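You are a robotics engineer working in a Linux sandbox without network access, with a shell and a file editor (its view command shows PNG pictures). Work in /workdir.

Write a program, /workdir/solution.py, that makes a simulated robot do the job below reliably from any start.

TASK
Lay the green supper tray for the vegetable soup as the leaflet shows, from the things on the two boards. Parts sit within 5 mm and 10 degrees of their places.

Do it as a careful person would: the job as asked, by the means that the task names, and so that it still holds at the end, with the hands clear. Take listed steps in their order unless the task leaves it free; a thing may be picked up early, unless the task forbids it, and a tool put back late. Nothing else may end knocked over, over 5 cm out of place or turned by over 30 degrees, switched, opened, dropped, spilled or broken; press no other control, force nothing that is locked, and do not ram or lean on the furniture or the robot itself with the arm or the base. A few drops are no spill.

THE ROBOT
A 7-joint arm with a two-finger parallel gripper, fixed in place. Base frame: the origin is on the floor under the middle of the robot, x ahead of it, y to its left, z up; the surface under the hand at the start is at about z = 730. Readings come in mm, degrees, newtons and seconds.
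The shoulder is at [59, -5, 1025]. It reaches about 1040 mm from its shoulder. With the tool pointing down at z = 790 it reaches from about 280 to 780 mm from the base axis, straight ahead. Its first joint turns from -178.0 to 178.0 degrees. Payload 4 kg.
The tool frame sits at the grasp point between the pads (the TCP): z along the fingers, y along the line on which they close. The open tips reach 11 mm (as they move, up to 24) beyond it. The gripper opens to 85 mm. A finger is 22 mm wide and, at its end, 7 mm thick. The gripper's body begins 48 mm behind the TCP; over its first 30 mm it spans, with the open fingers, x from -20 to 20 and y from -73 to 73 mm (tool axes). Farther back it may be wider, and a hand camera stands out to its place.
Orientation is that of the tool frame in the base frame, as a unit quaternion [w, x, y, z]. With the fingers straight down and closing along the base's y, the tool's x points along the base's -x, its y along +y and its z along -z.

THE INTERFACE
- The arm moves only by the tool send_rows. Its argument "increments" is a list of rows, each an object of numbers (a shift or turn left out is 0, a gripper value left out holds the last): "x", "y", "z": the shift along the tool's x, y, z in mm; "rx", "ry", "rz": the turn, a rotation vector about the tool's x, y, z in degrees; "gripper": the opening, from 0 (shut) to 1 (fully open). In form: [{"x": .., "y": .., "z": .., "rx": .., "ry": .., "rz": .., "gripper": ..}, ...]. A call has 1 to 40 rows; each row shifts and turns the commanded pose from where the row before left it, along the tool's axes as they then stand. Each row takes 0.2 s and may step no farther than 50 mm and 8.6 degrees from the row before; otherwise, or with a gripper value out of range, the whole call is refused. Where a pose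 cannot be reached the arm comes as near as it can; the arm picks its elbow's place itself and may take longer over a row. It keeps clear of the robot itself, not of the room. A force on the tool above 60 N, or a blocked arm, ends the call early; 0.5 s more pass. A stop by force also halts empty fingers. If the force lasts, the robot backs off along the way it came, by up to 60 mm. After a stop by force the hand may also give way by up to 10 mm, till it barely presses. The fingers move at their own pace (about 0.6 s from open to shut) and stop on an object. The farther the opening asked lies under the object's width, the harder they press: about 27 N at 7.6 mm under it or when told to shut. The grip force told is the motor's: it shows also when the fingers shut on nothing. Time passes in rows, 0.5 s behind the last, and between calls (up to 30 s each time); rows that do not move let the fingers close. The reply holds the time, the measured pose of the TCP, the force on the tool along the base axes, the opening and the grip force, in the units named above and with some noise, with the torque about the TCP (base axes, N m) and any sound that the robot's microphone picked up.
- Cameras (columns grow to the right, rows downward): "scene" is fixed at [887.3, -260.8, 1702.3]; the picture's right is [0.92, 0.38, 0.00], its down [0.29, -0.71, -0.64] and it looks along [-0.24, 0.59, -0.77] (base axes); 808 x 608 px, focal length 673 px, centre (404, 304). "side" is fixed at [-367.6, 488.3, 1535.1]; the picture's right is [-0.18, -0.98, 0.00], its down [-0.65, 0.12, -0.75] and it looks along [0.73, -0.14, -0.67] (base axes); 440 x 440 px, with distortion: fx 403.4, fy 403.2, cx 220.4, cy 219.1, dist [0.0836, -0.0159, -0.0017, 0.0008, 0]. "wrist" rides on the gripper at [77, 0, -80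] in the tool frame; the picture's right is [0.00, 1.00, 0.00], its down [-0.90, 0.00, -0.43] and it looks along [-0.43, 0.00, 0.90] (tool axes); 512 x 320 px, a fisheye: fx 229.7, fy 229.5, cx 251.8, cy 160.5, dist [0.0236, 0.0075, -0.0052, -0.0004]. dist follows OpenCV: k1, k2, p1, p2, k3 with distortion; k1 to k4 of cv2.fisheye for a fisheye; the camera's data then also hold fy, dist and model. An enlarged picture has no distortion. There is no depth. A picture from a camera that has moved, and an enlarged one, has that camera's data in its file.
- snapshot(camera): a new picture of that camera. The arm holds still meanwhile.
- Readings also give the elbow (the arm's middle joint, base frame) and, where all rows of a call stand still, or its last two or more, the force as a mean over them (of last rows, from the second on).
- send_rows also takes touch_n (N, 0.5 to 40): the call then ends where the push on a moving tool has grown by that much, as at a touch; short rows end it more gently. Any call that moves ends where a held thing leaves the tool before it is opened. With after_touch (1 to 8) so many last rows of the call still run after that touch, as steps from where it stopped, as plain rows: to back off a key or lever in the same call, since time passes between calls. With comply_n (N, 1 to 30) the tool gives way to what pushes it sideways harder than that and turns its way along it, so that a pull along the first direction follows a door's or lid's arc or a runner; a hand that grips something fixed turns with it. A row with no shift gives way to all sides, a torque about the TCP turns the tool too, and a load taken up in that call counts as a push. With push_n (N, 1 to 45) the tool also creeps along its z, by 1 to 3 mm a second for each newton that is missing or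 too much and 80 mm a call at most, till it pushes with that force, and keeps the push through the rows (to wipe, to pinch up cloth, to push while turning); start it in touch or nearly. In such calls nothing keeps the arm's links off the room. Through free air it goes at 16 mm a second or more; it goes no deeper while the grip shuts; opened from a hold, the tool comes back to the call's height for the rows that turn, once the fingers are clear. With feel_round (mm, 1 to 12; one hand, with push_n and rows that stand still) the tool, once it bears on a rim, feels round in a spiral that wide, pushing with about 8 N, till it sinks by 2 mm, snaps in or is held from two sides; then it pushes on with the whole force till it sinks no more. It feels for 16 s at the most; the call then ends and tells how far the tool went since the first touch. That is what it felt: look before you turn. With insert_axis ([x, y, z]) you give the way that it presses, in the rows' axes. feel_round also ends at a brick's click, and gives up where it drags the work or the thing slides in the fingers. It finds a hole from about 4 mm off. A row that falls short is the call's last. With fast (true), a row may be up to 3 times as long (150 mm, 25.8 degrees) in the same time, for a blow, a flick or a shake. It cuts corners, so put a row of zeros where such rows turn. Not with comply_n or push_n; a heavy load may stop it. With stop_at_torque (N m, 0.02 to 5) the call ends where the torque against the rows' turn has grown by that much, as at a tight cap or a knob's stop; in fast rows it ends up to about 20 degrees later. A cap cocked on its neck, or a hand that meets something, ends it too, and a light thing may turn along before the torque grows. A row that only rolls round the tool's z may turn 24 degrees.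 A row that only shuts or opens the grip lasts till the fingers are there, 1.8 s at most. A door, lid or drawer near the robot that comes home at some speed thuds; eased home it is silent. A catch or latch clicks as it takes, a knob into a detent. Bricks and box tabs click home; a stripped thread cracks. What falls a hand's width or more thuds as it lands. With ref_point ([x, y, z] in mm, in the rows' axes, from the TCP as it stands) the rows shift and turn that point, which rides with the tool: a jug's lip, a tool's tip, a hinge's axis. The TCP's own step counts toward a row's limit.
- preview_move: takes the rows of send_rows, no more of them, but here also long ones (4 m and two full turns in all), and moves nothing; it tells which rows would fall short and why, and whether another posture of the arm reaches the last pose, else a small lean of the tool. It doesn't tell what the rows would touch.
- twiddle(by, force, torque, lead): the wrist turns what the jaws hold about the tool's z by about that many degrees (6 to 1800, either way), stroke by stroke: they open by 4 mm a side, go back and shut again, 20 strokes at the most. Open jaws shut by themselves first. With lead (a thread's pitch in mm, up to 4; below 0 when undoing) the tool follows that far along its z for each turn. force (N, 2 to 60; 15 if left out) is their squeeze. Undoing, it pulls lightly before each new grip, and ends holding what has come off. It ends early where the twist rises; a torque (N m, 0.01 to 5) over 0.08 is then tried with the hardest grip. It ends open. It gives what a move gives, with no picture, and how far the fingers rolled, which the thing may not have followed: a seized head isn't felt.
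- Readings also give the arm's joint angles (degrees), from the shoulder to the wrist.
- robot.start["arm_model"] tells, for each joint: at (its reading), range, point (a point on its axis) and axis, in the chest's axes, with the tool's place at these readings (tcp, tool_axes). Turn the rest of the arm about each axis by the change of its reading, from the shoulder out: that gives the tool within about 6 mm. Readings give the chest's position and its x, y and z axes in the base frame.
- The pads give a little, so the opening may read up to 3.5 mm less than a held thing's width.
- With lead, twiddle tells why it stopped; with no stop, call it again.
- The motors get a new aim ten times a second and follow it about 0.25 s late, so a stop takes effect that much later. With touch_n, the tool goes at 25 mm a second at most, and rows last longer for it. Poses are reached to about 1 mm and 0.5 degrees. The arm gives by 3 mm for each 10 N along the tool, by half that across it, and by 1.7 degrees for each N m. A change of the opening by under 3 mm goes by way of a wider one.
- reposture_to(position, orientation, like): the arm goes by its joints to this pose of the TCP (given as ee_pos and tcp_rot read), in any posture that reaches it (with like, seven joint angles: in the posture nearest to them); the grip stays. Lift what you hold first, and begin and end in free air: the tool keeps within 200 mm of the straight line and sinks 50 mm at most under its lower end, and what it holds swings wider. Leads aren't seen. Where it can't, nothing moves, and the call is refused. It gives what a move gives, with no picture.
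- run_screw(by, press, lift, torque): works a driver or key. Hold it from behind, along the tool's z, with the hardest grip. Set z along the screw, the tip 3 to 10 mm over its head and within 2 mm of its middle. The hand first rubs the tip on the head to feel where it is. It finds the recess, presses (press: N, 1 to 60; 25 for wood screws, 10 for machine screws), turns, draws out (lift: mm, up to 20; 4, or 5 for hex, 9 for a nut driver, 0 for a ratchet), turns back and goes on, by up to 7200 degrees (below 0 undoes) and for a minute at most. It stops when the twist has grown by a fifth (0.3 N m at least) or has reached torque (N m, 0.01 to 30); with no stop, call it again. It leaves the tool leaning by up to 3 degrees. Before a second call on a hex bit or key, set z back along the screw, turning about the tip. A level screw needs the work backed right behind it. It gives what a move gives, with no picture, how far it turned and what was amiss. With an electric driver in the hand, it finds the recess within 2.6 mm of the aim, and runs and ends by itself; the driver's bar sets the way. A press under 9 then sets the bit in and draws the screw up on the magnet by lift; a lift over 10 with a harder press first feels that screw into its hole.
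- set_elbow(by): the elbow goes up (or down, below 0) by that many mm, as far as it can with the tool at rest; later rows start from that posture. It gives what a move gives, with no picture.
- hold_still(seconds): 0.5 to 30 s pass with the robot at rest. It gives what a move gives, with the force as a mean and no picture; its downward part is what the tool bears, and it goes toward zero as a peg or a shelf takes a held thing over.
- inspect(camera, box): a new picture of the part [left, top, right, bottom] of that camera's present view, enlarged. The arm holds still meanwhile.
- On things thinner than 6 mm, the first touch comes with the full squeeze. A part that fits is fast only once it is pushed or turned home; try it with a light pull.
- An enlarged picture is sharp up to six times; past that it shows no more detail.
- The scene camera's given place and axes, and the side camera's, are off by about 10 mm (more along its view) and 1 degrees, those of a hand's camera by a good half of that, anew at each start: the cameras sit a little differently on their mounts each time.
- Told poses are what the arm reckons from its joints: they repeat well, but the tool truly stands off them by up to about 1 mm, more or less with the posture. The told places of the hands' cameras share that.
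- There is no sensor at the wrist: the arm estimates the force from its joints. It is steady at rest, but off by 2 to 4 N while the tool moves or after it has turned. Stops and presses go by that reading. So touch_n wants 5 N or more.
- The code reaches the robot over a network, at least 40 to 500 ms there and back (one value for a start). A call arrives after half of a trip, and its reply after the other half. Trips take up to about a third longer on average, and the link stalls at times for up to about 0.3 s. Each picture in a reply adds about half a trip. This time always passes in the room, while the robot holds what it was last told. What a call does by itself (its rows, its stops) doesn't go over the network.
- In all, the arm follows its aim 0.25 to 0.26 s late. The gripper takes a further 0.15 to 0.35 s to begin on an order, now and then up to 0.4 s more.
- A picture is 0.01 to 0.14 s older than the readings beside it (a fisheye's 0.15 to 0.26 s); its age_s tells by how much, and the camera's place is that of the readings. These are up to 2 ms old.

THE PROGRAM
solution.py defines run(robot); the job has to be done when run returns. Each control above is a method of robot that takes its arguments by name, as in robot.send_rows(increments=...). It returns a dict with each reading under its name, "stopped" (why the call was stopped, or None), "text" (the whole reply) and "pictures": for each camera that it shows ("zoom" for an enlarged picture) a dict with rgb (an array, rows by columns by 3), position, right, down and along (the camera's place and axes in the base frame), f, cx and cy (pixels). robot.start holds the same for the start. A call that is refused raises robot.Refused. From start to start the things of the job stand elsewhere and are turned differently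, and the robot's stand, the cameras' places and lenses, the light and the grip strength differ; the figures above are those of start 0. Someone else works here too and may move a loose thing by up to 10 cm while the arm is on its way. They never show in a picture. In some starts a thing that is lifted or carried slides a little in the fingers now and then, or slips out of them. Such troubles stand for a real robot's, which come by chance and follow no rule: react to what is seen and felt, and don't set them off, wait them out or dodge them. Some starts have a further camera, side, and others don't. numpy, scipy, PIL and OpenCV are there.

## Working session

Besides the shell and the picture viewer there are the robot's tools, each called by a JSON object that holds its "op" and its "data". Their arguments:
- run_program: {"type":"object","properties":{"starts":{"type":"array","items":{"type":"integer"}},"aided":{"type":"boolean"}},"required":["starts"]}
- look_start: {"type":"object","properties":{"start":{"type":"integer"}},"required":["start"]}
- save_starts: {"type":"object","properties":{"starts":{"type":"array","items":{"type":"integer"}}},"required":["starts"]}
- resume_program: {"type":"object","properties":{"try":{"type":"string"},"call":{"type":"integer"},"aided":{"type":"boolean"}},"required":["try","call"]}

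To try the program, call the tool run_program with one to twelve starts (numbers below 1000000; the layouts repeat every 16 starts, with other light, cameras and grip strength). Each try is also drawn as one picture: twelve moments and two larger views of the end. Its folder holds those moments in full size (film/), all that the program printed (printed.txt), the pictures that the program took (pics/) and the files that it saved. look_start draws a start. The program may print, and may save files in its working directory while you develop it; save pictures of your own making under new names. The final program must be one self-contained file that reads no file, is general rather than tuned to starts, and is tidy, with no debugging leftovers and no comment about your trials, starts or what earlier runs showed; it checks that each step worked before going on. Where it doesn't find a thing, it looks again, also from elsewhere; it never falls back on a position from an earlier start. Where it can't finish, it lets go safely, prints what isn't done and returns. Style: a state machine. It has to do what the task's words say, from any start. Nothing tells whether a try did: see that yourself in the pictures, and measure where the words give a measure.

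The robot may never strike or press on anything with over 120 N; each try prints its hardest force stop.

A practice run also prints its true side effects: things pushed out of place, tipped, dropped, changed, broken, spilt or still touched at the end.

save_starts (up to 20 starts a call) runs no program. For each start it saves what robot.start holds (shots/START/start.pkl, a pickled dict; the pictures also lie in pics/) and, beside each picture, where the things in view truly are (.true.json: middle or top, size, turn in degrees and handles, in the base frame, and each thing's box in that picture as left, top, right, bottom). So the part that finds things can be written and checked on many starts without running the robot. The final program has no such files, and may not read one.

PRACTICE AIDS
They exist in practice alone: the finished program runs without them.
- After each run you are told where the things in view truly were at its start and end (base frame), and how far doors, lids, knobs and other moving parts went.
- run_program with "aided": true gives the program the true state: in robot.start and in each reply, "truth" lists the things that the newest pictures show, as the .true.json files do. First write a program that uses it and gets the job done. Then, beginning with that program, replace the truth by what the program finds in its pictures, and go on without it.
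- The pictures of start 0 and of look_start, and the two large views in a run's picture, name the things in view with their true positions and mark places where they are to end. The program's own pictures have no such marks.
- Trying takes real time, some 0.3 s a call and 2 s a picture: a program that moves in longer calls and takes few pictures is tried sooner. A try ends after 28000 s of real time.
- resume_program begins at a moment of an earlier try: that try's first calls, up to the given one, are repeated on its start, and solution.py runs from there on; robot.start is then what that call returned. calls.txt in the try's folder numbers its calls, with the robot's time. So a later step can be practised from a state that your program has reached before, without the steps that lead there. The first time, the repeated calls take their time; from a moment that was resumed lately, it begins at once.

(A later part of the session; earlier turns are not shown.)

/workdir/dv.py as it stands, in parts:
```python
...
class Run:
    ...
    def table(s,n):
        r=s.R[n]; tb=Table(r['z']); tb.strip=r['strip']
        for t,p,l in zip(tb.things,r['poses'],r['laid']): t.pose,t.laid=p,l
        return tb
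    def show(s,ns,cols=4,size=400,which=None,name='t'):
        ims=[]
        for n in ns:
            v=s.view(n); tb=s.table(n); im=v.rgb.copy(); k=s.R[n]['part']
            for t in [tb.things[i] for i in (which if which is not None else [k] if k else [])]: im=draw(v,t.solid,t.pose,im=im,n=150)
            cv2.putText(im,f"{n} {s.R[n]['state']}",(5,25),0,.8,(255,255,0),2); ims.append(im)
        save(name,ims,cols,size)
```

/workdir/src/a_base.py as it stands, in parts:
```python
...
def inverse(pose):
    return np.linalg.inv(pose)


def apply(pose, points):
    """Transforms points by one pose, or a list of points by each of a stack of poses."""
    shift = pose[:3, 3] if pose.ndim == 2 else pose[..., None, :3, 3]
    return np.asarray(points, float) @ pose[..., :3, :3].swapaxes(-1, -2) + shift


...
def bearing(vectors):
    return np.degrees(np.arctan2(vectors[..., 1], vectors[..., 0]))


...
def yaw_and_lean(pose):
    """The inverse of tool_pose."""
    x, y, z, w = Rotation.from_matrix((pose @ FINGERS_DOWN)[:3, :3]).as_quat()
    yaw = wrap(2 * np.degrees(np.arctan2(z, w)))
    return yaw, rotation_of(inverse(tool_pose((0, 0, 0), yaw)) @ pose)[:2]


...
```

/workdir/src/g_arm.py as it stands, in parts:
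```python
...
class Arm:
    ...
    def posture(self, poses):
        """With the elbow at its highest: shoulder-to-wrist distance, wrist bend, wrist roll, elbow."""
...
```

```bash
cd /workdir; sed -n 395,562p runs/013_start7/log.txt | cut -c1-230
```

```text
    f 2 t255.8 z 60 err [-0.4  0.2  0.2] [-0.2  0.  -0.1] F [-1.3, -0.4, -0.8] gap 4.0 j7 35.5   
    f 20 t260.6 z 64 err [-0.2 -0.4  0.7] [-0.2  0.2  0.1] F [-0.8, -1.0, -0.7] gap 4.0 j7 56.6   
    f 1 t261.5 z 46 err [-0.1  0.7  1.1] [-0.1  0.2 -0.1] F [0.1, -1.1, 0.5] gap 4.0 j7 57.6   
  => carry ALIGN cpu 0.0  
ALIGN saucer t261.5
    pic 76 wrist
      fit saucer 2.5 1 sup 0.30 fill 0.39 seen 0.8 moved [ 2.4  3.9 -1.4] [-1.   0.9  0.2]
      fit saucer 7.0 1 sup 0.38 fill 0.65 seen 0.8 moved [ -5.2   3.  -12.4] [-6.3 -3.2  1.9]
      fit saucer 7.0 1 sup 0.40 fill 0.65 seen 0.8 moved [ 14.6  13.8 -12.3] [  3.6 -18.  -17.8]
      fit saucer 7.0 1 sup 0.28 fill 0.41 seen 0.9 moved [-14.6   0.6  -7.4] [-7.7 10.2 14.2]
      fit tray 3.0 1 sup 0.00 fill 0.00 seen 0.0 moved [0. 0. 0.] [-0.  0. -0.]
      search tray sup 0.14 fill 0.52 seen 0.4 [-100.7  -60.7    4.3] tilt 12
  => align PUT_BACK cpu 0.3 hold change [ 0.2 -2.3  8.9] [-7.  -2.2 -0.4] support TRUE err [ 0.1  1.1 -1.1] yaw 0.4 tilt 0 TRUE err [-5.9  5.  -4.8] yaw 0.0 tilt 9
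PUT_BACK saucer t261.5
    f 19 t267.5 z 144 err [ 0.7  0.1 -0.5] [-0.1 -0.3 -0.1] F [-0.5, 0.0, -0.7] gap 4.0 j7 22.9   
    f 4 t269.1 z 60 err [ 0. -1.  0.] [-0.1  0.   0.1] F [0.1, -1.0, -1.2] gap 4.0 j7 36.6   
    f 7 t271.2 z 50 err [ 0.8 -0.1  9.8] [0.9 0.1 0.2] F [-0.8, 0.3, 2.6] gap 4.5 j7 39.8 {'touch_n': 6} stopped in row 7: the force on the tool changed by as much as was aske 
    f 2 t273.0 z 49 err [-1.1 -0.5 -1.1] [-0.7 -0.1  0.1] F [0.2, 0.1, 0.5] gap 12.0 j7 38.7   
    f 4 t274.5 z 73 err [-0.7  0.1 -0.8] [-0.5 -0.1  0.1] F [-0.2, 0.5, 0.5] gap 12.0 j7 37.0   
  => put_back SEARCH cpu 0.0  
SEARCH saucer t274.5
    f 15 t279.0 z 247 err [-1.4  3.   3.9] [-0.1 -0.6 -0.2] F [-1.3, 0.0, -1.7] gap 85.2 j7 71.5   
    f 2 t280.1 z 246 err [-1.3  2.8  3.1] [-0.1 -0.7 -0.1] F [-1.4, -0.2, -1.4] gap 85.2 j7 71.5   
    pic 77 wrist
    pic 78 scene
    pic 79 side
    f 15 t284.9 z 238 err [-0.2  1.2  2.5] [-0.1  0.3 -0.3] F [-1.3, 2.3, -1.1] gap 85.2 j7 12.6   
    pic 80 wrist
    f 8 t288.4 z 234 err [-0.4  0.6  1.7] [0.  0.1 0. ] F [-3.4, 2.0, -1.8] gap 85.2 j7 -49.5   
    pic 81 wrist
      search tray sup 0.55 fill 0.84 seen 4.0 [  7.2 -12.5   6.8] tilt 0
      fit cruet block 1.5 5 sup 0.46 fill 0.50 seen 2.5 moved [ 0.1 -0.7  0.5] [ 0.2 -0.1  0. ]
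      fit salt pot 1.5 5 sup 0.63 fill 0.80 seen 4.0 moved [ 0.2 -0.2  1.1] [0.1 0.1 0.5]
      fit pepper pot 1.5 5 sup 0.43 fill 0.47 seen 3.6 moved [ 0.5 -0.5  0.6] [ 0.1 -0.1  0.1]
      fit olive oil cruet 1.5 5 sup 0.47 fill 0.66 seen 4.9 moved [ 0.1 -0.1  0.1] [0.1 0.  0.3]
      fit almond oil cruet 1.5 5 sup 0.49 fill 0.72 seen 5.0 moved [ 0.2 -0.4  0.3] [-0. -0. -0.]
  => search CHOOSE cpu 1.6  
CHOOSE saucer t288.4
  => choose INSPECT cpu 0.0  
INSPECT saucer t288.4
    f 14 t294.8 z 182 err [-0.8  1.  -0.3] [-0.2  0.2 -0.1] F [-0.4, -0.5, -0.4] gap 85.2 j7 11.6   
    f 1 t295.7 z 174 err [-0.5  0.3 -0.3] [-0.2  0.2 -0. ] F [-1.1, -0.1, 1.2] gap 85.2 j7 12.1   
    pic 82 wrist
    pic 83 scene
    pic 84 side
      fit saucer 3.0 3 sup 0.60 fill 0.87 seen 3.0 moved [ 3.4 -4.5  6.3] [4.9 2.2 1.3]
      fit saucer 3.0 3 sup 0.61 fill 0.87 seen 3.0 moved [ 0.1 -0.1  0.2] [-0.1  0.1  0.9]
      fit spoon 1.5 3 sup 0.71 fill 0.81 seen 2.7 moved [ 0.4 -1.   0.2] [ 0.2  0.1 -0. ]
  => inspect APPROACH cpu 0.8 cost 0.7 lean 39 strain 0.0 at [-504.3   42.7    5.9] tilt 11 grip [51.7  9.1 12.2] TRUE err [-1.1 -0.1 -1.6] yaw 0.0 tilt 11
APPROACH saucer t295.7
    f 4 t299.3 z 188 err [-0.2  0.5  0.2] [-0.1 -0.5 -0.1] F [-2.0, -0.5, 1.0] gap 12.0 j7 15.0   
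    f 5 t301.1 z 71 err [-0.2 -0.1  0.3] [ 0.  -0.1  0.2] F [0.5, -0.5, 2.3] gap 12.0 j7 24.0   
    pic 85 wrist
      fit saucer 3.0 1 sup 0.85 fill 0.80 seen 0.9 moved [ 0.1 -0.5 -0.4] [-0.1  0.1 -0.2]
      fit saucer 3.0 4 sup 0.67 fill 0.86 seen 3.9 moved [ 0.1 -0.2 -0.2] [ 0.1 -0.  -0.9]
  => approach GRASP cpu 0.1  TRUE err [-1.  -0.3 -1.8] yaw 0.0 tilt 11
GRASP saucer t301.1
    f 1 t302.4 z 72 err [ 0.1 -0.1  0.7] [-0.2 -0.   0.1] F [0.0, -0.3, 1.6] gap 12.0 j7 23.9   
    f 7 t304.6 z 46 err [-0.5  0.3 -0.3] [-0.2 -0.   0.1] F [-0.8, -0.3, -0.2] gap 12.0 j7 24.3 {'touch_n': 8}  
    f 2 t306.1 z 47 err [-0.3  0.4  0.8] [0.4 0.  0.2] F [-1.8, 0.9, 2.1] gap 5.2 j7 24.5   
  => grasp CARRY cpu 0.0  
CARRY saucer t306.1
    f 2 t307.3 z 59 err [-0.2 -0.6 -1.6] [-0.3 -0.1  0.1] F [-0.2, -1.7, -2.2] gap 4.0 j7 23.3   
    f 21 t312.2 z 73 err [ 0.7 -0.3  0.6] [-0.1  0.2 -0.3] F [0.1, 0.5, -2.0] gap 4.0 j7 54.7   
    f 2 t313.4 z 44 err [0.8 0.5 0.6] [-0.1  0.2 -0.3] F [0.6, 0.7, -0.4] gap 4.0 j7 57.0   
  => carry ALIGN cpu 0.0  
ALIGN saucer t313.4
    pic 86 wrist
      fit saucer 2.5 1 sup 0.31 fill 0.35 seen 0.9 moved [ 1.4  3.1 -1. ] [-1.4  1.4  1.1]
      fit saucer 7.0 1 sup 0.37 fill 0.54 seen 0.8 moved [ -4.4   3.3 -11.5] [-5.8 -3.6  0.2]
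      fit saucer 7.0 1 sup 0.36 fill 0.53 seen 0.8 moved [ 11.6  17.5 -13.8] [  4.2 -17.6 -18.5]
      fit saucer 7.0 1 sup 0.31 fill 0.37 seen 0.9 moved [-14.8   1.2  -7. ] [-7.4 10.1 13.9]
      fit tray 3.0 1 sup 0.00 fill 0.00 seen 0.0 moved [0. 0. 0.] [ 0.  0. -0.]
      search tray sup 0.30 fill 0.39 seen 0.3 [-59.9 -80.1   8. ] tilt 10
  => align PUT_BACK cpu 0.3 hold change [-1.3 -2.7  8.2] [-6.8 -0.5  0.2] support TRUE err [-0.   1.6 -1.5] yaw 0.4 tilt 0 TRUE err [-6.4  5.6 -3.9] yaw -0.0 tilt 8
PUT_BACK saucer t313.4
    f 20 t318.8 z 144 err [ 0.4 -0.3 -0.8] [ 0.1 -0.2  0.2] F [0.5, 0.3, -2.6] gap 4.0 j7 17.0   
    f 4 t320.5 z 61 err [ 0.7 -0.6  0.2] [-0.1  0.2 -0.1] F [0.3, 0.1, -1.3] gap 4.0 j7 23.9   
    f 7 t322.8 z 48 err [0.8 0.4 7.3] [ 0.6  0.2 -0. ] F [0.5, 0.2, 1.3] gap 4.8 j7 25.2 {'touch_n': 6} stopped in row 7: the force on the tool changed by as much as was aske 
    f 2 t324.3 z 47 err [-0.9 -0.5 -1.2] [-0.7 -0.6 -0.1] F [0.3, 0.6, -1.4] gap 12.0 j7 24.3   
    f 4 t325.9 z 72 err [ 0.1 -0.1 -0.2] [-0.5 -0.2 -0.2] F [-0.4, 0.2, -1.0] gap 12.0 j7 23.9   
  => put_back SEARCH cpu 0.0  
SEARCH saucer t325.9
    f 16 t329.8 z 240 err [-1.1  0.3  3.2] [-0.2  0.2 -0.1] F [-2.0, 0.7, -2.3] gap 84.8 j7 62.4   
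    pic 87 wrist
    pic 88 scene
    pic 89 side
    f 9 t333.4 z 243 err [-1.1  0.3  1.3] [-0.6 -0.  -0.3] F [-1.8, -0.6, -2.4] gap 84.8 j7 5.7   
    pic 90 wrist
    f 8 t336.3 z 222 err [0.  1.4 0.7] [-0.1  0.3 -0.1] F [-2.9, 1.4, -3.0] gap 84.8 j7 -53.9   
    pic 91 wrist
      search tray sup 0.53 fill 0.83 seen 4.0 [  8.3 -12.4   6.8] tilt 0
      fit cruet block 1.5 5 sup 0.47 fill 0.58 seen 2.3 moved [-0.3 -0.2  0.5] [ 0.1 -0.2  0.1]
      fit salt pot 1.5 5 sup 0.70 fill 0.81 seen 4.0 moved [-0.5 -0.1  1.2] [ 0.1 -0.   0. ]
      fit pepper pot 1.5 5 sup 0.48 fill 0.51 seen 3.6 moved [-0.5 -0.2  0.6] [-0.  -0.1  0.1]
      fit olive oil cruet 1.5 5 sup 0.46 fill 0.65 seen 4.9 moved [-0.6  0.3  0.1] [ 0.1 -0.2  0.3]
      fit almond oil cruet 1.5 5 sup 0.52 fill 0.78 seen 5.0 moved [-0.6  0.1  0.3] [-0.  -0.3 -0.1]
  => search CHOOSE cpu 1.6  
CHOOSE saucer t336.3
  => choose INSPECT cpu 0.0  
INSPECT saucer t336.3
    f 14 t341.9 z 184 err [ 0.4  0.8 -0.1] [-0.3  0.1 -0. ] F [-0.5, -0.3, -1.1] gap 84.8 j7 24.6   
    f 1 t342.8 z 171 err [0.4 0.7 0.4] [0.1 0.  0.3] F [-1.4, -0.1, 0.8] gap 84.8 j7 25.2   
    pic 92 wrist
    pic 93 scene
    pic 94 side
      fit saucer 3.0 3 sup 0.60 fill 0.88 seen 3.0 moved [ 4.6 -2.4  9.2] [ 3.7  4.1 -0.7]
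      fit saucer 3.0 3 sup 0.60 fill 0.88 seen 3.0 moved [ 0.2 -0.1  0.3] [ 0.2 -0.2 -1.6]
      fit spoon 1.5 3 sup 0.72 fill 0.82 seen 2.8 moved [ 0.5 -0.8  0.1] [0.2 0.2 0. ]
  => inspect APPROACH cpu 0.8 cost 1.5 lean 51 strain 0.0 at [-502.6   43.1    6.1] tilt 11 grip [  9.1 -51.7  12.2] TRUE err [-0.7  0.  -1.4] yaw 0.0 tilt 11
APPROACH saucer t342.8
    f 18 t349.6 z 197 err [-0.   0.5  0.3] [ 0.3 -0.1  0.1] F [-1.7, -2.8, -3.0] gap 12.5 j7 -28.6   
    f 6 t351.6 z 52 err [ 0.3  0.1 -0.5] [-0.2 -0.1 -0.1] F [-3.0, -2.8, -3.3] gap 12.5 j7 -58.3   
    pic 95 wrist
      fit saucer 3.0 1 sup 0.87 fill 0.96 seen 0.9 moved [-0.2  0.1 -0.3] [-0.2  0.1 -0.3]
      fit saucer 3.0 4 sup 0.67 fill 0.90 seen 3.9 moved [-0.1  0.1 -0.2] [ 0.   0.  -0.7]
  => approach GRASP cpu 0.1  TRUE err [-0.7  0.1 -1.6] yaw 0.0 tilt 11
GRASP saucer t351.6
    f 1 t353.0 z 53 err [ 0.3 -0.1 -0.3] [-0.2 -0.1 -0.2] F [-2.7, -2.4, -3.5] gap 12.5 j7 -58.2   
    f 7 t355.1 z 32 err [ 0.7 -0.3 -0.5] [ 0.3  0.1 -0.1] F [-0.8, 0.2, 1.4] gap 12.5 j7 -58.3 {'touch_n': 8}  
    f 2 t356.7 z 34 err [0.5 1.2 1.2] [-0.5  0.2  0.2] F [0.8, 1.3, 4.1] gap 5.2 j7 -59.0   
  => grasp CARRY cpu 0.0  
CARRY saucer t356.7
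    f 2 t357.8 z 46 err [ 0.  -0.7 -1.3] [ 0.5  0.1 -0.1] F [1.0, 0.6, -0.2] gap 4.0 j7 -56.1   
    f 22 t363.4 z 107 err [-0.7 -0.8  0.1] [ 0.2 -0.1  0.1] F [1.1, -1.1, 0.4] gap 4.0 j7 31.3   
    f 3 t366.7 z 44 err [-0.5 -0.1  0.2] [ 0.1 -0.   0.2] F [1.5, -2.3, 3.0] gap 4.0 j7 57.5   
  => carry ALIGN cpu 0.0  
ALIGN saucer t366.7
    pic 96 wrist
    pic 97 scene
      fit saucer 2.5 2 sup 0.23 fill 0.66 seen 1.3 moved [-3.3  1.8 -6.7] [-1.6 -0.4  0.7]
      fit saucer 7.0 2 sup 0.52 fill 0.82 seen 1.3 moved [ 1.1 -1.8 -8.4] [-6.3 -4.3 -1.5]
      fit saucer 7.0 2 sup 0.51 fill 0.83 seen 1.3 moved [-19.8  -7.2 -11.7] [-13.8  11.3  18.8]
      fit saucer 7.0 2 sup 0.52 fill 0.83 seen 1.3 moved [ 18.5  11.2 -11.9] [  1.2 -19.8 -18.8]
      fit tray 3.0 2 sup 0.52 fill 0.81 seen 0.7 moved [ 0.8 -0.2  2.2] [-0.4 -0.2 -0.2]
      fit tray 1.5 2 sup 0.53 fill 0.81 seen 0.7 moved [-0.4  1.5  0.1] [-0.1  0.1  0.2]
    f 2 t368.9 z 44 err [-0.4 -0.3 -0.2] [ 0.2 -0.1 -0.1] F [0.3, -2.0, 0.8] gap 4.0 j7 57.8   
  => align ALIGN cpu 0.3 hold change [2.1 1.2 0.3] [ 7.5 -1.9  0.1] support TRUE err [ 1.2  2.1 -0.5] yaw 0.4 tilt 0 TRUE err [-2.   4.   7.9] yaw 0.0 tilt 8
ALIGN saucer t368.9
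    pic 98 wrist
    pic 99 scene
      fit saucer 2.5 2 sup 0.56 fill 0.83 seen 1.4 moved [ 0.3 -0.6 -0.1] [-0.5 -0.1  0.2]
      fit saucer 7.0 2 sup 0.56 fill 0.83 seen 1.4 moved [ 0.4 -0.8 -0. ] [-0.6 -0.1  0.6]
      fit tray 3.0 2 sup 0.52 fill 0.76 seen 0.6 moved [-1.5 -0.6 -0.8] [ 0.5 -0.3  0.1]
      fit tray 1.5 2 sup 0.50 fill 0.78 seen 0.6 moved [0.6 0.7 0.1] [-0.   0.  -0.1]
    f 1 t370.8 z 44 err [-0.4 -0.2  0.1] [0.3 0.1 0.2] F [1.0, -1.2, 0.3] gap 4.0 j7 58.0   
  => align LOWER cpu 0.2 hold change [ 1.8  1.3 -0.4] [ 8.  -1.7  0.1] support TRUE err [ 0.4  2.3 -0.5] yaw 0.4 tilt 0 TRUE err [-1.9  1.2 -0.1] yaw -0.0 tilt 1
LOWER saucer t370.8
    f 7 t373.0 z 29 err [-0.1  0.3  5.6] [-0.4 -0.1 -0.4] F [1.2, -2.1, 1.5] gap 4.0 j7 59.5 {'touch_n': 6} stopped in row 7: the force on the tool changed by as much as was aske 
  => lower RELEASE cpu 0.0  
RELEASE saucer t373.0
    f 2 t374.5 z 29 err [0. 0. 0.] [ 0.5  0.  -0.1] F [1.4, -1.1, 0.8] gap 10.0 j7 59.5   
    f 4 t376.0 z 47 err [ 0.2 -0.2  0.5] [ 0.4  0.  -0. ] F [0.9, 0.4, -0.8] gap 10.0 j7 58.2   
  => release VERIFY cpu 0.0  
VERIFY saucer t376.0
    f 37 t382.8 z 189 err [ -5.9  -0.6 -45.6] [-21.5  -9.2  53.7] F [3.1, -6.1, 3.8] gap 84.8 j7 175.7   out of reach, approached as far as the arm can: row 30 (row 30: joint 5, 7 at its end (1 is at the shoulder); short by 6.0 mm
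    f 45 t393.3 z 234 err [ 0.1 -0.5 -0.4] [-0.  -0.2  0.1] F [-0.7, 3.7, -1.3] gap 84.8 j7 -71.7   
    pic 100 wrist
    pic 101 scene
    pic 102 side
      fit tray 3.0 3 sup 0.52 fill 0.86 seen 1.9 moved [-0.3 -1.2 -1.2] [ 0.4 -0.   0.1]
      fit tray 1.5 3 sup 0.51 fill 0.85 seen 1.9 moved [-0.1  0.  -0.5] [ 0.2 -0.1 -0. ]
      fit saucer 3.0 3 sup 0.68 fill 0.82 seen 3.0 moved [ 0.5 -0.1  2.3] [0.3 0.4 0.4]
      fit saucer 1.5 3 sup 0.65 fill 0.83 seen 3.0 moved [-0.4  0.4  0.8] [ 0.6  0.4 -0.2]
  => verify CHOOSE cpu 0.4 offset [2.2 0.6] [-1.4  1.5  0.8] laid True TRUE err [-0.8  0.4 -1.6] yaw 0.0 tilt 0
CHOOSE saucer t396.8
  => choose INSPECT cpu 0.0  
INSPECT bowl t396.8
```

```bash
cd /workdir; cat > /tmp/a.py <<'E'
from dv import *
r=Run('013_start7'); a=r.arm
for n in (76,86,92,95,96,99,100,103,106):
    R=r.R[n]; T=R['tool']; s,b,ro,e=a.posture(T)
    print(n,R['state'],T[:3,3],'yaw/lean',yaw_and_lean(T),'bear',round(bearing(T[:3,3]-a.shoulder)),'stretch',round(s),'bend',round(b),'roll',round(ro),'ideal elbow',e,'elbow',R['elbow'])
E
PYTHONPATH=. python3 /tmp/a.py; grep -h "=> align" runs/01[23]*/log.txt | grep -v "^$" | awk '{print}' | head -0; for d in runs/01[23]*; do grep -A12 "^ALIGN saucer" $d/log.txt | grep "=> align" | cut -c1-200;  grep -A12 "^INSPECT saucer" $d/log.txt | grep "=> inspect" | cut -c1-200; done
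```

```text
  => align ALIGN cpu 0.5 hold change [ 0.2 -1.4  0.7] [-7.6 -0.6  0. ] support TRUE err [-1.  -0.8 -0.4] yaw 0.1 tilt 0 TRUE err [-2.4  0.7  8. ] yaw 0.0 tilt 8
  => align LOWER cpu 0.2 hold change [-0.4 -1.4  0.5] [-8.1  0.1 -0. ] support TRUE err [-0.9 -0.8 -0.4] yaw 0.1 tilt 0 TRUE err [-1.7  0.8 -0.3] yaw 0.0 tilt 1
  => inspect APPROACH cpu 0.7 cost 1.0 lean 50 strain 0.0 at [-424.3   92.6    9. ] tilt 0 grip [51.7  9.1 12.2] TRUE err [-0.9 -0.3 -1.2] yaw -0.0 tilt 0
  => align LOWER cpu 0.3 hold change [0.7 0.5 4. ] [ 6.3 -0.6 -0.1] support TRUE err [ 0.5 -0.8 -0.6] yaw -0.5 tilt 0 TRUE err [1.3 0.4 8.1] yaw 0.0 tilt 7
  => inspect APPROACH cpu 0.9 cost 2.0 lean 37 strain 0.0 at [-412.2  112.9    8.6] tilt 16 grip [-26.3 -45.5  12.2] TRUE err [-0.4 -1.2 -1.3] yaw 0.0 tilt 16
  => align PUT_BACK cpu 0.3 hold change [ 0.2 -2.3  8.9] [-7.  -2.2 -0.4] support TRUE err [ 0.1  1.1 -1.1] yaw 0.4 tilt 0 TRUE err [-5.9  5.  -4.8] yaw 0.0 tilt 9
  => align PUT_BACK cpu 0.3 hold change [-1.3 -2.7  8.2] [-6.8 -0.5  0.2] support TRUE err [-0.   1.6 -1.5] yaw 0.4 tilt 0 TRUE err [-6.4  5.6 -3.9] yaw -0.0 tilt 8
  => align ALIGN cpu 0.3 hold change [2.1 1.2 0.3] [ 7.5 -1.9  0.1] support TRUE err [ 1.2  2.1 -0.5] yaw 0.4 tilt 0 TRUE err [-2.   4.   7.9] yaw 0.0 tilt 8
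  => align LOWER cpu 0.2 hold change [ 1.8  1.3 -0.4] [ 8.  -1.7  0.1] support TRUE err [ 0.4  2.3 -0.5] yaw 0.4 tilt 0 TRUE err [-1.9  1.2 -0.1] yaw -0.0 tilt 1
  => inspect APPROACH cpu 0.7 cost 0.5 lean 41 strain 0.2 at [-505.9   43.5    5.8] tilt 10 grip [51.7 -9.1 12.2] TRUE err [-0.6  0.6 -1.7] yaw -0.0 tilt 10
  => inspect APPROACH cpu 0.8 cost 0.7 lean 39 strain 0.0 at [-504.3   42.7    5.9] tilt 11 grip [51.7  9.1 12.2] TRUE err [-1.1 -0.1 -1.6] yaw 0.0 tilt 11
  => inspect APPROACH cpu 0.8 cost 1.5 lean 51 strain 0.0 at [-502.6   43.1    6.1] tilt 11 grip [  9.1 -51.7  12.2] TRUE err [-0.7  0.  -1.4] yaw 0.0 tilt 11Traceback (most recent call last):
  File "/tmp/a.py", line 1, in <module>
    from dv import *
  File "/workdir/dv.py", line 1, in <module>
    from off import *
  File "/workdir/off.py", line 2, in <module>
    from dev import *
  File "/workdir/dev.py", line 1, in <module>
    import pickle,cv2,numpy as np,sys,glob
ModuleNotFoundError: No module named 'cv2'
```

```bash
cd /workdir; echo $PYTHONPATH; cp /tmp/a.py a.py; python3 a.py
```

```text
  File "/workdir/a.py", line 5, in <module>
    print(n,R['state'],T[:3,3],'yaw/lean',yaw_and_lean(T),'bear',round(bearing(T[:3,3]-a.shoulder)),'stretch',round(s),'bend',round(b),'roll',round(ro),'ideal elbow',e,'elbow',R['elbow'])
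                                                                                                              ~~~~~^^^
TypeError: type numpy.ndarray doesn't define __round__ method
```

```bash
cd /workdir; sed -i 's/round(s)/round(float(s))/; s/round(b)/round(float(b))/; s/round(ro)/round(float(ro))/' a.py; python3 a.py
```

```text
76 align [472.4 213.9 775.5] yaw/lean (np.float64(35.470070398422195), array([50.1,  0.4])) bear 28 stretch 547 bend 73 roll 60 ideal elbow [ 430.    12.2 1232.7] elbow [ 428.   -10.1 1229.1]
86 align [473.1 214.2 774.5] yaw/lean (np.float64(35.710831764376366), array([50. ,  0.6])) bear 28 stretch 548 bend 73 roll 61 ideal elbow [ 430.5   12.5 1231.9] elbow [ 428.   -14.8 1227.9]
92 inspect [273.6 579.  900.8] yaw/lean (np.float64(74.71613366088036), array([30.1,  9.9])) bear 70 stretch 617 bend 69 roll 34 ideal elbow [ 246.9  257.4 1300.6] elbow [ 291.9  227.9 1292. ]
95 approach [135.4 566.1 782.5] yaw/lean (np.float64(151.0951434978141), array([-49.7, -12.9])) bear 83 stretch 408 bend 45 roll -60 ideal elbow [ -13.9  320.8 1281.9] elbow [  12.8  329.9 1282.1]
96 align [462.1 206.6 774.3] yaw/lean (np.float64(-154.7503012095945), array([-50.2,   0.1])) bear 28 stretch 502 bend 66 roll -117 ideal elbow [ 419.1   -6.7 1251.3] elbow [ 414.7  -46.  1246.9]
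99 align [464.8 208.  774.2] yaw/lean (np.float64(-153.63865362031316), array([-57.3,   1.3])) bear 28 stretch 528 bend 74 roll -117 ideal elbow [ 437.7  -17.  1218.7] elbow [ 431.1  -60.9 1213. ]
100 verify [501.8 196.6 964. ] yaw/lean (np.float64(75.07406753825825), array([-0., 10.])) bear 25 stretch 511 bend 58 roll 61 ideal elbow [ 223.    52.4 1410.7] elbow [ 209.   98. 1406.]
103 inspect [450.2 355.9 957.4] yaw/lean (np.float64(0.0), array([-5.3, -1. ])) bear 43 stretch 601 bend 77 roll -46 ideal elbow [ 243.1  173.9 1362.3] elbow [ 171.9  392.1 1131.2]
106 inspect [344.7 508.8 953.5] yaw/lean (np.float64(29.88505206924421), array([-9.7,  0.6])) bear 61 stretch 653 bend 84 roll -37 ideal elbow [ 188.6  271.1 1319.1] elbow [  74.1  411.  1117.1]
```

```bash
cd /workdir; cat > a.py <<'E'
from dv import *
r=Run('013_start7'); r.show([76,86,98,99,95,100],cols=3,size=420)
E
python3 a.py; for d in runs/01[23]*; do awk '/^ALIGN/{p=$2" "$3} /=> align/{print p, substr($0,index($0,"hold change"),45), substr($0,index($0,"support")+8,33), "|", substr($0,length($0)-42)}' $d/log.txt; done | sort | cut -c1-170
```

```text
almond oil hold change [-0.1 -0.5  0.5] [ 0.1 -0.1 -0. ] TRUE err [-0.7  0.2 -1.2] yaw 0.4 | 0 TRUE err [ 0.7 -1.4  0.7] yaw -0.0 tilt 0
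almond oil hold change [-0.1 -0.7 -0.6] [-0.1  0.4 -0. ] TRUE err [-0.7 -0.3 -1. ] yaw -0. |  0 TRUE err [-0.1 -0.3 -1.4] yaw 0.0 tilt 1
almond oil hold change [0.5 0.2 0.2] [-0.2 -0.7  0. ] su TRUE err [-0.1 -0.4 -0.8] yaw 0.1 | ilt 0 TRUE err [ 0. -0.  1.] yaw 0.0 tilt 0
bowl t321.5 hold change [ 0.7 -0.7  0.8] [-0.8 -0.4 -0.1] TRUE err [-0.8 -0.4 -1.9] yaw 0.0 |  0 TRUE err [-1.9  0.5 -0.7] yaw 0.0 tilt 1
bowl t370.1 hold change [-0.4 -2.2  0.8] [-1.  -0.1  0.1] TRUE err [-0.9  0.6 -1.8] yaw -0. |  0 TRUE err [-0.3 -0.  -1.4] yaw 0.0 tilt 1
bowl t461.5 hold change [ 0.5 -1.8  0.1] [-0.5 -0.7 -0. ] TRUE err [-0.7  0.4 -2.2] yaw 0.0 |  0 TRUE err [-0.1  0.8 -2.1] yaw 0.0 tilt 1
cruet block hold change [ 0.2 -0.9  0.5] [-0.3  0.1  0.1] TRUE err [-0.3 -1.3 -0.7] yaw -0. | 0 TRUE err [-0.8  0.1 -0.4] yaw -0.4 tilt 0
cruet block hold change [ 0.5 -0.3 -1.2] [-0.   0.1 -0.2] TRUE err [-0.6  0.8  0.2] yaw -0. | 0 TRUE err [-1.1 -0.6  0. ] yaw -0.3 tilt 0
cruet block hold change [-0.7 -0.   0.7] [-0.   0.   0.2] TRUE err [-0.9  0.4 -0.4] yaw 0.2 |  0 TRUE err [-1.   0.5  1.2] yaw 0.1 tilt 0
cruet block hold change [-0.7 -0.  -0.2] [-0.2 -0.1  0. ] TRUE err [0.  0.6 0. ] yaw -0.2 t | 0 TRUE err [-0.5 -0.6  0.7] yaw -0.2 tilt 0
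cruet block hold change [-0.7 -0.4  0. ] [ 0.1 -0.   0. ] TRUE err [ 0.4  0.4 -0.6] yaw 0.5 |  0 TRUE err [-1.1 -0.9  0.9] yaw 0.3 tilt 1
olive oil hold change [ 0.5 -0.2 -0.3] [-0.  -0.7 -0. ] TRUE err [-0.3 -0.2 -1.3] yaw -0. |  0 TRUE err [ 1.5 -0.6 -1.3] yaw 0.0 tilt 0
olive oil hold change [-0.1 -0.7  0.8] [-0.3 -0.2 -0.1] TRUE err [-0.2  0.2 -0.7] yaw 0.0 |  0 TRUE err [ 0.2 -0.6  0.1] yaw 0.0 tilt 1
olive oil hold change [-0.8 -0.8 -0.4] [-0.3  0.1 -0.1] TRUE err [-0.8  0.2 -0.8] yaw 0.4 | 0 TRUE err [-0.4 -0.5 -0.3] yaw -0.0 tilt 1
pepper pot hold change [ 1.3 -0.7 -0.3] [-0.4  0.3 -0.2] TRUE err [-0.6  1.1 -1. ] yaw 0.4 |  0 TRUE err [ 0.1  0.1 -1.2] yaw 0.0 tilt 1
pepper pot hold change [ 3.6 -0.4  2.1] [-0.4 -3.2 -0.3] TRUE err [-0.4 -0.2 -0.6] yaw -0. | 0 TRUE err [-0.5 -0.2 -0.7] yaw -0.0 tilt 0
pepper pot hold change [-0.1 -0.9 -0.5] [ 0.1  1.8 -0. ] TRUE err [-0.7  0.9 -0.9] yaw 0.2 | 0 TRUE err [-1.   0.8 -0.2] yaw -0.0 tilt 1
pepper pot hold change [-0.8  1.  -0.1] [ 0.2  0.6 -0. ] TRUE err [ 0.7 -0.1 -0.5] yaw -0. |  0 TRUE err [-0.3  0.4  1.7] yaw 0.0 tilt 0
salt pot hold change [ 0.  -0.5  0.2] [ 0.2  0.9 -0.1] TRUE err [-0.6  0.6 -0.9] yaw 0.4 | 0 TRUE err [-1.6 -0.8 -0.6] yaw -0.0 tilt 1
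salt pot hold change [ 0.6  0.2 -0.9] [-0.9 -0.6 -0.5] TRUE err [ 0.5 -0.1 -0.6] yaw -0. | ilt 0 TRUE err [0.1 0.7 0.5] yaw 0.0 tilt 0
salt pot hold change [ 1.   0.7 -0.3] [ 0.3 -0.6  0.1] TRUE err [-0.5  0.5 -0.6] yaw 0.2 |  0 TRUE err [-0.4  0.2  0.9] yaw 0.0 tilt 0
salt pot hold change [-0.2 -0.3  0.6] [-0.1 -0.  -0.1] TRUE err [-0.3  0.4 -0.2] yaw -0. | 0 TRUE err [-0.9  0.4  0.5] yaw -0.0 tilt 0
salt pot hold change [-0.3 -0.5 -0.6] [-0.1  0.6 -0. ] TRUE err [-0.6 -0.1 -0.8] yaw -0. | 0 TRUE err [-0.4 -0.7 -1.2] yaw -0.0 tilt 0
saucer t261.5 hold change [ 0.2 -2.3  8.9] [-7.  -2.2 -0.4] TRUE err [ 0.1  1.1 -1.1] yaw 0.4 |  0 TRUE err [-5.9  5.  -4.8] yaw 0.0 tilt 9
saucer t284.9 hold change [0.7 0.5 4. ] [ 6.3 -0.6 -0.1] su TRUE err [ 0.5 -0.8 -0.6] yaw -0. | ilt 0 TRUE err [1.3 0.4 8.1] yaw 0.0 tilt 7
saucer t313.4 hold change [-1.3 -2.7  8.2] [-6.8 -0.5  0.2] TRUE err [-0.   1.6 -1.5] yaw 0.4 | 0 TRUE err [-6.4  5.6 -3.9] yaw -0.0 tilt 8
saucer t330.5 hold change [ 0.2 -1.4  0.7] [-7.6 -0.6  0. ] TRUE err [-1.  -0.8 -0.4] yaw 0.1 |  0 TRUE err [-2.4  0.7  8. ] yaw 0.0 tilt 8
saucer t334.6 hold change [-0.4 -1.4  0.5] [-8.1  0.1 -0. ] TRUE err [-0.9 -0.8 -0.4] yaw 0.1 |  0 TRUE err [-1.7  0.8 -0.3] yaw 0.0 tilt 1
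saucer t366.7 hold change [2.1 1.2 0.3] [ 7.5 -1.9  0.1] su TRUE err [ 1.2  2.1 -0.5] yaw 0.4 |  0 TRUE err [-2.   4.   7.9] yaw 0.0 tilt 8
saucer t368.9 hold change [ 1.8  1.3 -0.4] [ 8.  -1.7  0.1] TRUE err [ 0.4  2.3 -0.5] yaw 0.4 | 0 TRUE err [-1.9  1.2 -0.1] yaw -0.0 tilt 1
spoon t572.5 hold change [-0.9 -0.8 -0.7] [0.4 0.6 0.1] su TRUE err [-1.3 -0.2 -0.4] yaw 0.1 | lt 0 TRUE err [0.6 0.1 1.7] yaw 0.0 tilt 24
toast rack hold change [-0.6 -0.2 -0.8] [ 0.2 -0.  -0.3] TRUE err [-0.3  0.9 -0.5] yaw 0.5 |  0 TRUE err [-0.5 -0.1 -0.8] yaw 0.5 tilt 1
toast rack hold change [-1.  -0.5 -1. ] [0.  0.3 0.2] su TRUE err [-1.2 -0.6 -0.4] yaw 0.1 |  0 TRUE err [-1.2 -1.1  0.8] yaw 0.1 tilt 0
toast t449.1 hold change [-0.6 -0.2  0.3] [ 0.9  0.1 -0.1] TRUE err [-1.9  0.5 -0.8] yaw -0. |  0 TRUE err [-0.6  1.1 -1.5] yaw 0.1 tilt 1
toast t487.4 hold change [-0.5 -0.2  0.6] [ 0.7 -0.2 -0.2] TRUE err [-0.7  0.4 -0.9] yaw -0. | 0 TRUE err [-0.2  1.3 -0.7] yaw -0.4 tilt 0
toast t527.9 hold change [-0.3  0.  -0.4] [1.  0.8 0.4] su TRUE err [-0.3  0.2 -0.9] yaw -0. | 0 TRUE err [-0.3  0.9 -0.3] yaw -0.4 tilt 0
toast t579.2 hold change [ 0.2 -0.3  0.2] [-0.2 -0.2  0.1] TRUE err [-1.3  0.2 -0.7] yaw 0.6 |  0 TRUE err [-1.4 -0.5 -0.7] yaw 0.6 tilt 0
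toast t641.5 hold change [ 0.4 -0.4 -0.2] [-0.3 -0.6  0. ] TRUE err [-1.5  0.4 -1. ] yaw 0.6 |  0 TRUE err [-0.8  1.3 -0.3] yaw 0.6 tilt 0
toast t702.9 hold change [-0.3 -0.6  0.4] [-0.6 -0.4  0.1] TRUE err [-0.9  0.3 -0.8] yaw 0.6 | 0 TRUE err [-0.5  0.6 -1.5] yaw -0.3 tilt 0
toast t761.0 hold change [-1.7 -0.7 -0. ] [-0.1  0.4  0. ] TRUE err [-1.3  0.4 -0.9] yaw 0.4 | 0 TRUE err [ 0.3 -0.4 -0.4] yaw -0.3 tilt 1
toast t857.8 hold change [-0.2 -0.5  0.2] [-0.7 -0.   0.1] TRUE err [-1.   0.4 -0.7] yaw 0.5 | 0 TRUE err [-0.8  1.2 -1.5] yaw -0.4 tilt 1
toast t919.0 hold change [-0.8 -0.6  0.2] [-0.   0.1 -0.3] TRUE err [-0.9 -0.1 -0.6] yaw 0.4 |  0 TRUE err [ 0.6 -0.6  0.1] yaw 0.0 tilt 1
```

View /workdir/viz/t.png

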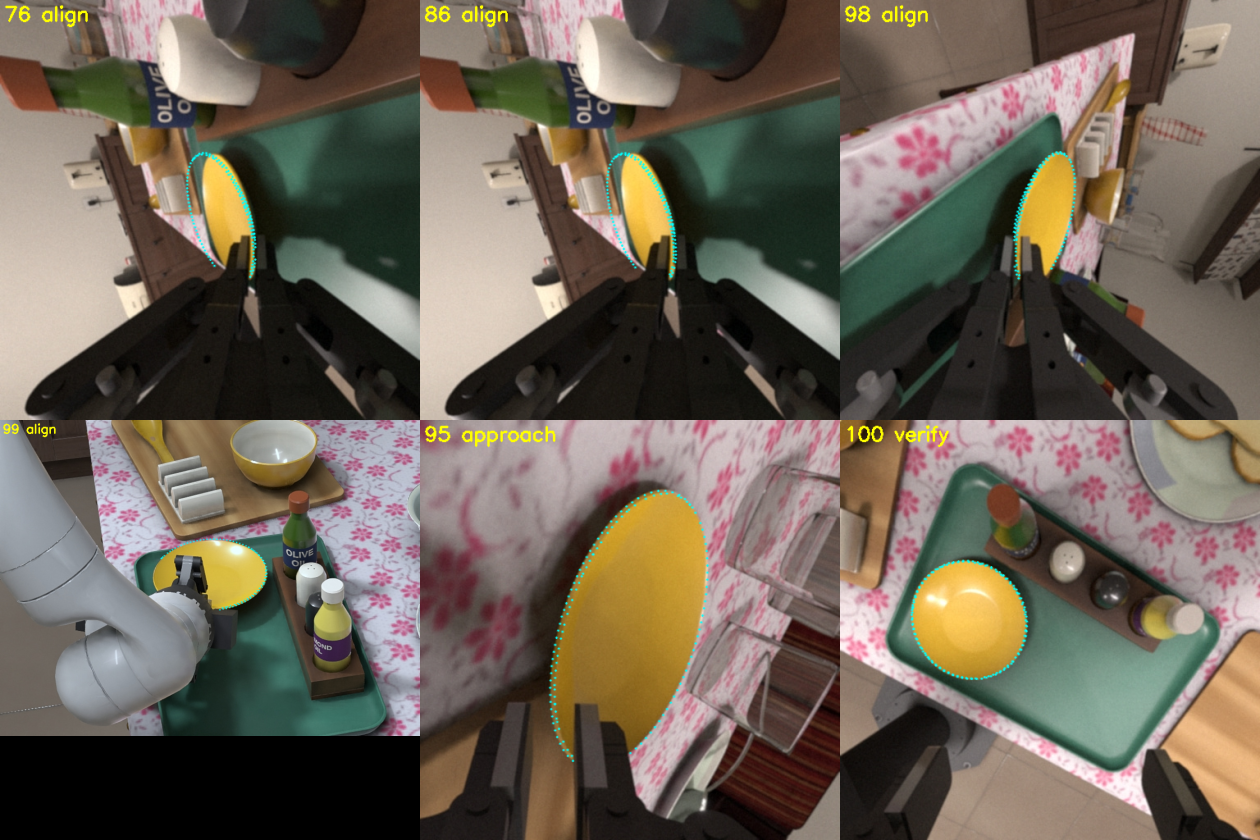

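```bash
cd /workdir; grep -n -A14 "^GRASP cruet block" runs/012_start4/log.txt | head -22 | cut -c1-220; grep -n -A28 "^GRASP olive" runs/013_start0/log.txt | head -34| cut -c1-200; grep -n "search\|^SEARCH" runs/013_start0/log.txt | cut -c1-150 | head -30
```

```text
80:GRASP cruet block t74.8
81-    f 1 t76.5 z 74 err [ 0.5 -0.3  0.1] [-0.  -0.2 -0.2] F [0.3, -1.3, -2.0] gap 68.0 j7 -56.9   
82-    f 7 t78.8 z 42 err [ 0.5 -0.2 -0.3] [-0.  -0.2 -0.2] F [-1.2, 1.7, 1.1] gap 68.0 j7 -56.7 {'touch_n': 8}  
83-    f 2 t80.9 z 42 err [ 0.2  0.2 -0.3] [-0.2  0.3  0.1] F [-0.3, 0.6, -1.0] gap 54.1 j7 -57.2   
84-  => grasp CARRY cpu 0.0  
85-CARRY cruet block t80.9
86-    f 2 t82.2 z 56 err [0.7 0.3 0.2] [-0.2  0.2 -0. ] F [0.1, 1.2, -2.8] gap 54.1 j7 -57.2   
87-    f 14 t84.7 z 64 err [ 115.8 -111.4    0.2] [0.1 0.  0.1] F [-0.4, 3.1, -1.0] gap 0.0 j7 -67.6  stopped in row 9: the held thing left the tool; the commanded pose is  
88-    f 2 t86.0 z 94 err [ 0.3 -2.3 -0.7] [-0.1  0.3 -0. ] F [0.0, 0.8, 0.4] gap 0.0 j7 -67.9   
89-  => carry SEARCH cpu 0.0  
90-SEARCH cruet block t86.0
91-    f 9 t88.6 z 219 err [ 0.1 -1.1  0.1] [-0.1  0.1 -0. ] F [1.5, 1.8, -0.7] gap 84.8 j7 -60.8   
92-    pic 20 wrist
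93-    pic 21 scene
94-    pic 22 side
--
132:GRASP cruet block t111.5
133-    f 1 t113.2 z 74 err [ 0.1 -0.6  0.4] [ 0.1 -0.1 -0.3] F [0.2, 0.9, -0.2] gap 68.0 j7 -58.9   
134-    f 7 t115.6 z 42 err [ 0.4 -0.2 -0.1] [ 0.1 -0.1 -0.2] F [-0.3, -1.0, 0.3] gap 68.0 j7 -58.7 {'touch_n': 8}  
135-    f 2 t117.7 z 43 err [ 0.4 -0.1  0.7] [ 0.  -0.  -0.3] F [0.0, -1.3, 0.6] gap 54.1 j7 -58.7   
136-  => grasp CARRY cpu 0.0  
137-CARRY cruet block t117.7
280:GRASP olive oil cruet t198.5
281-    f 1 t200.4 z 163 err [-0.2 -0.6 -0.4] [ 0.  -0.  -0.2] F [1.9, 0.3, -1.8] gap 50.3 j7 41.4   
282-    f 16 t204.5 z 85 err [ 0.1 -0.  -0.4] [ 0.  -0.  -0.2] F [1.1, 0.1, 1.0] gap 50.3 j7 41.3 {'touch_n': 8}  
283-    f 2 t206.3 z 86 err [ 0.2 -0.2  0.1] [ 0.  -0.  -0.2] F [1.5, 0.1, 0.9] gap 35.5 j7 41.3   
284-  => grasp CARRY cpu 0.0  
285-CARRY olive oil cruet t206.3
286-    f 5 t208.2 z 119 err [-0.1 -0.2  0.2] [ 0.  -0.  -0.1] F [1.9, 0.6, -1.0] gap 31.8 j7 40.5   
287-    f 19 t213.1 z 163 err [ 0.8  0.3 -0.3] [-0.2  0.1  0.1] F [1.7, -2.0, -1.4] gap 31.1 j7 38.5   
288-    f 2 t214.5 z 128 err [0.2 3.7 8.2] [-0.1  0.6 -0.1] F [0.5, 0.0, 12.0] gap 30.7 j7 39.0   
289-  => carry CARRY cpu 0.0  
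290-CARRY olive oil cruet t214.5
291-    f 5 t216.4 z 152 err [ 0.3 -3.  -8.9] [ 0.  -0.4  0.2] F [1.4, -0.4, -0.5] gap 30.3 j7 38.5   
292-    f 3 t218.0 z 158 err [-0.2  0.4 -0.5] [ 0.2 -0.5  0.1] F [1.9, 0.1, -1.6] gap 30.3 j7 38.1   
293-    f 2 t219.3 z 128 err [0.3 3.3 8.9] [0.1 0.4 0.1] F [-0.2, -0.2, 11.1] gap 30.0 j7 38.6   
294-  => carry CARRY cpu 0.0  
295-CARRY olive oil cruet t219.3
296-    f 5 t221.3 z 154 err [-0.3 -2.7 -7.9] [ 0.1 -0.4  0. ] F [0.0, -1.6, -1.5] gap 30.0 j7 38.2   
297-    f 3 t223.0 z 158 err [-0.1 -0.2 -0.6] [ 0.2 -0.1  0.1] F [0.1, -1.3, -1.0] gap 30.0 j7 38.2   
298-    f 2 t224.3 z 129 err [0.1 3.6 9.3] [-0.4  0.5 -0. ] F [-0.2, 1.0, 11.6] gap 29.6 j7 38.4   
299-    f 2 t225.6 z 149 err [-0.2 -3.  -9.9] [ 0.2 -0.7 -0.1] F [2.1, -0.6, -2.0] gap 29.6 j7 38.0   
300-  => carry SEARCH cpu 0.0  
301-SEARCH olive oil cruet t225.6
302-    f 9 t228.3 z 236 err [ 0.1 -0.9  0.4] [ 0.  -0.1  0.1] F [0.5, -0.1, 0.9] gap 85.1 j7 64.6   
303-    pic 57 wrist
304-    pic 58 scene
305-    pic 59 side
306-    f 18 t234.7 z 232 err [ 1.2 -0.7 -0.1] [-0.2 -0.2  0.3] F [0.2, -0.1, -0.9] gap 85.1 j7 4.1   
307-    pic 60 wrist
308-    f 8 t238.0 z 234 err [ 0.  -0.4  0.8] [ 0.4  0.2 -0.3] F [1.2, 0.0, -0.3] gap 85.1 j7 -60.1   
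26:      search tray sup 0.55 fill 0.97 seen 5.5 [7.  9.5 7.6] tilt 0
27:      search board sup 0.47 fill 0.36 seen 5.3 [-327.1  -17.1    3.7] tilt 0
28:      search board sup 0.33 fill 0.43 seen 5.7 [327.5 -28.5  12.2] tilt 0
29:      search cruet block sup 0.70 fill 0.76 seen 5.8 [303.5  62.5  21.5] tilt 0
30:      search salt pot sup 0.50 fill 0.75 seen 6.0 [207.6 194.6  30.6] tilt 0
31:      search pepper pot sup 0.49 fill 0.55 seen 4.4 [ 339.3 -139.2   30.1] tilt 0
32:      search olive oil cruet sup 0.40 fill 0.60 seen 6.0 [318.6  -9.5  66.7] tilt 0
33:      search almond oil cruet sup 0.49 fill 0.72 seen 5.9 [211.8 -73.4  66.5] tilt 0
34:      search saucer sup 0.66 fill 0.83 seen 5.0 [-396.    35.3   17.6] tilt 0
35:      search bowl sup 0.38 fill 0.80 seen 5.6 [-253.1   60.4   35.8] tilt 0
36:      search toast rack sup 0.53 fill 0.79 seen 5.3 [-256.9  -81.1   24.3] tilt 0
37:      search toast sup 0.55 fill 0.53 seen 4.9 [404.3 -92.7  37.3] tilt 0
38:      search toast sup 0.54 fill 0.65 seen 5.1 [405.1 -21.4  37.4] tilt 0
39:      search toast sup 0.52 fill 0.57 seen 4.8 [404.9 -57.4  37.5] tilt 0
40:      search spoon sup 0.81 fill 0.79 seen 5.0 [-386.7  -73.4   22.1] tilt 0
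139:      search salt pot sup 0.47 fill 0.81 seen 3.0 [264.3 249.6  30.5] tilt 0
301:SEARCH olive oil cruet t225.6
310:      search olive oil cruet sup 0.11 fill 0.09 seen 5.0 [-98.4 214.8  43. ] tilt 87
333:      search olive oil cruet sup 0.18 fill 0.26 seen 5.0 [-397.1  220.5   18.2] tilt 95
334:  => search SEARCH cpu 3.1  
335:SEARCH olive oil cruet t273.1
344:      search olive oil cruet sup 0.11 fill 0.10 seen 5.0 [-89.5 222.6  45. ] tilt 87
366:      search olive oil cruet sup 0.19 fill 0.29 seen 4.5 [-396.6  219.8   18.4] tilt 95
367:  => search SEARCH cpu 2.8  
368:SEARCH olive oil cruet t323.8
377:      search olive oil cruet sup 0.13 fill 0.07 seen 2.1 [-297.   138.8   67.4] tilt 1
400:      search olive oil cruet sup 0.18 fill 0.26 seen 5.0 [-396.9  219.9   18.5] tilt 95
401:  => search SEARCH cpu 3.1  
402:SEARCH olive oil cruet t374.2
411:      search olive oil cruet sup 0.11 fill 0.09 seen 5.0 [-95.8 220.1  40.7] tilt 89
```

```bash
cd /workdir; cat > a.py <<'E'
from dv import *
r=Run('013_start0'); r.show([57,58,59,60,61,62],cols=3,size=420,which=[])
print([t for t in r.R[61]['truth'] if 'olive' in t['name']]); tb=r.table(61); print(apply(inverse(tb.strip),(321,827,748)))
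E
python3 a.py
```

```text
[{'name': 'olive oil cruet', 'centre': [321.0, 827.0, 748.0], 'size': [36.0, 36.0, 116.0], 'yaw': 118.0, 'tilt': 90, 'foot_top_z': [727.0, 768.0]}]
[-397.1  221.    17.8]
```

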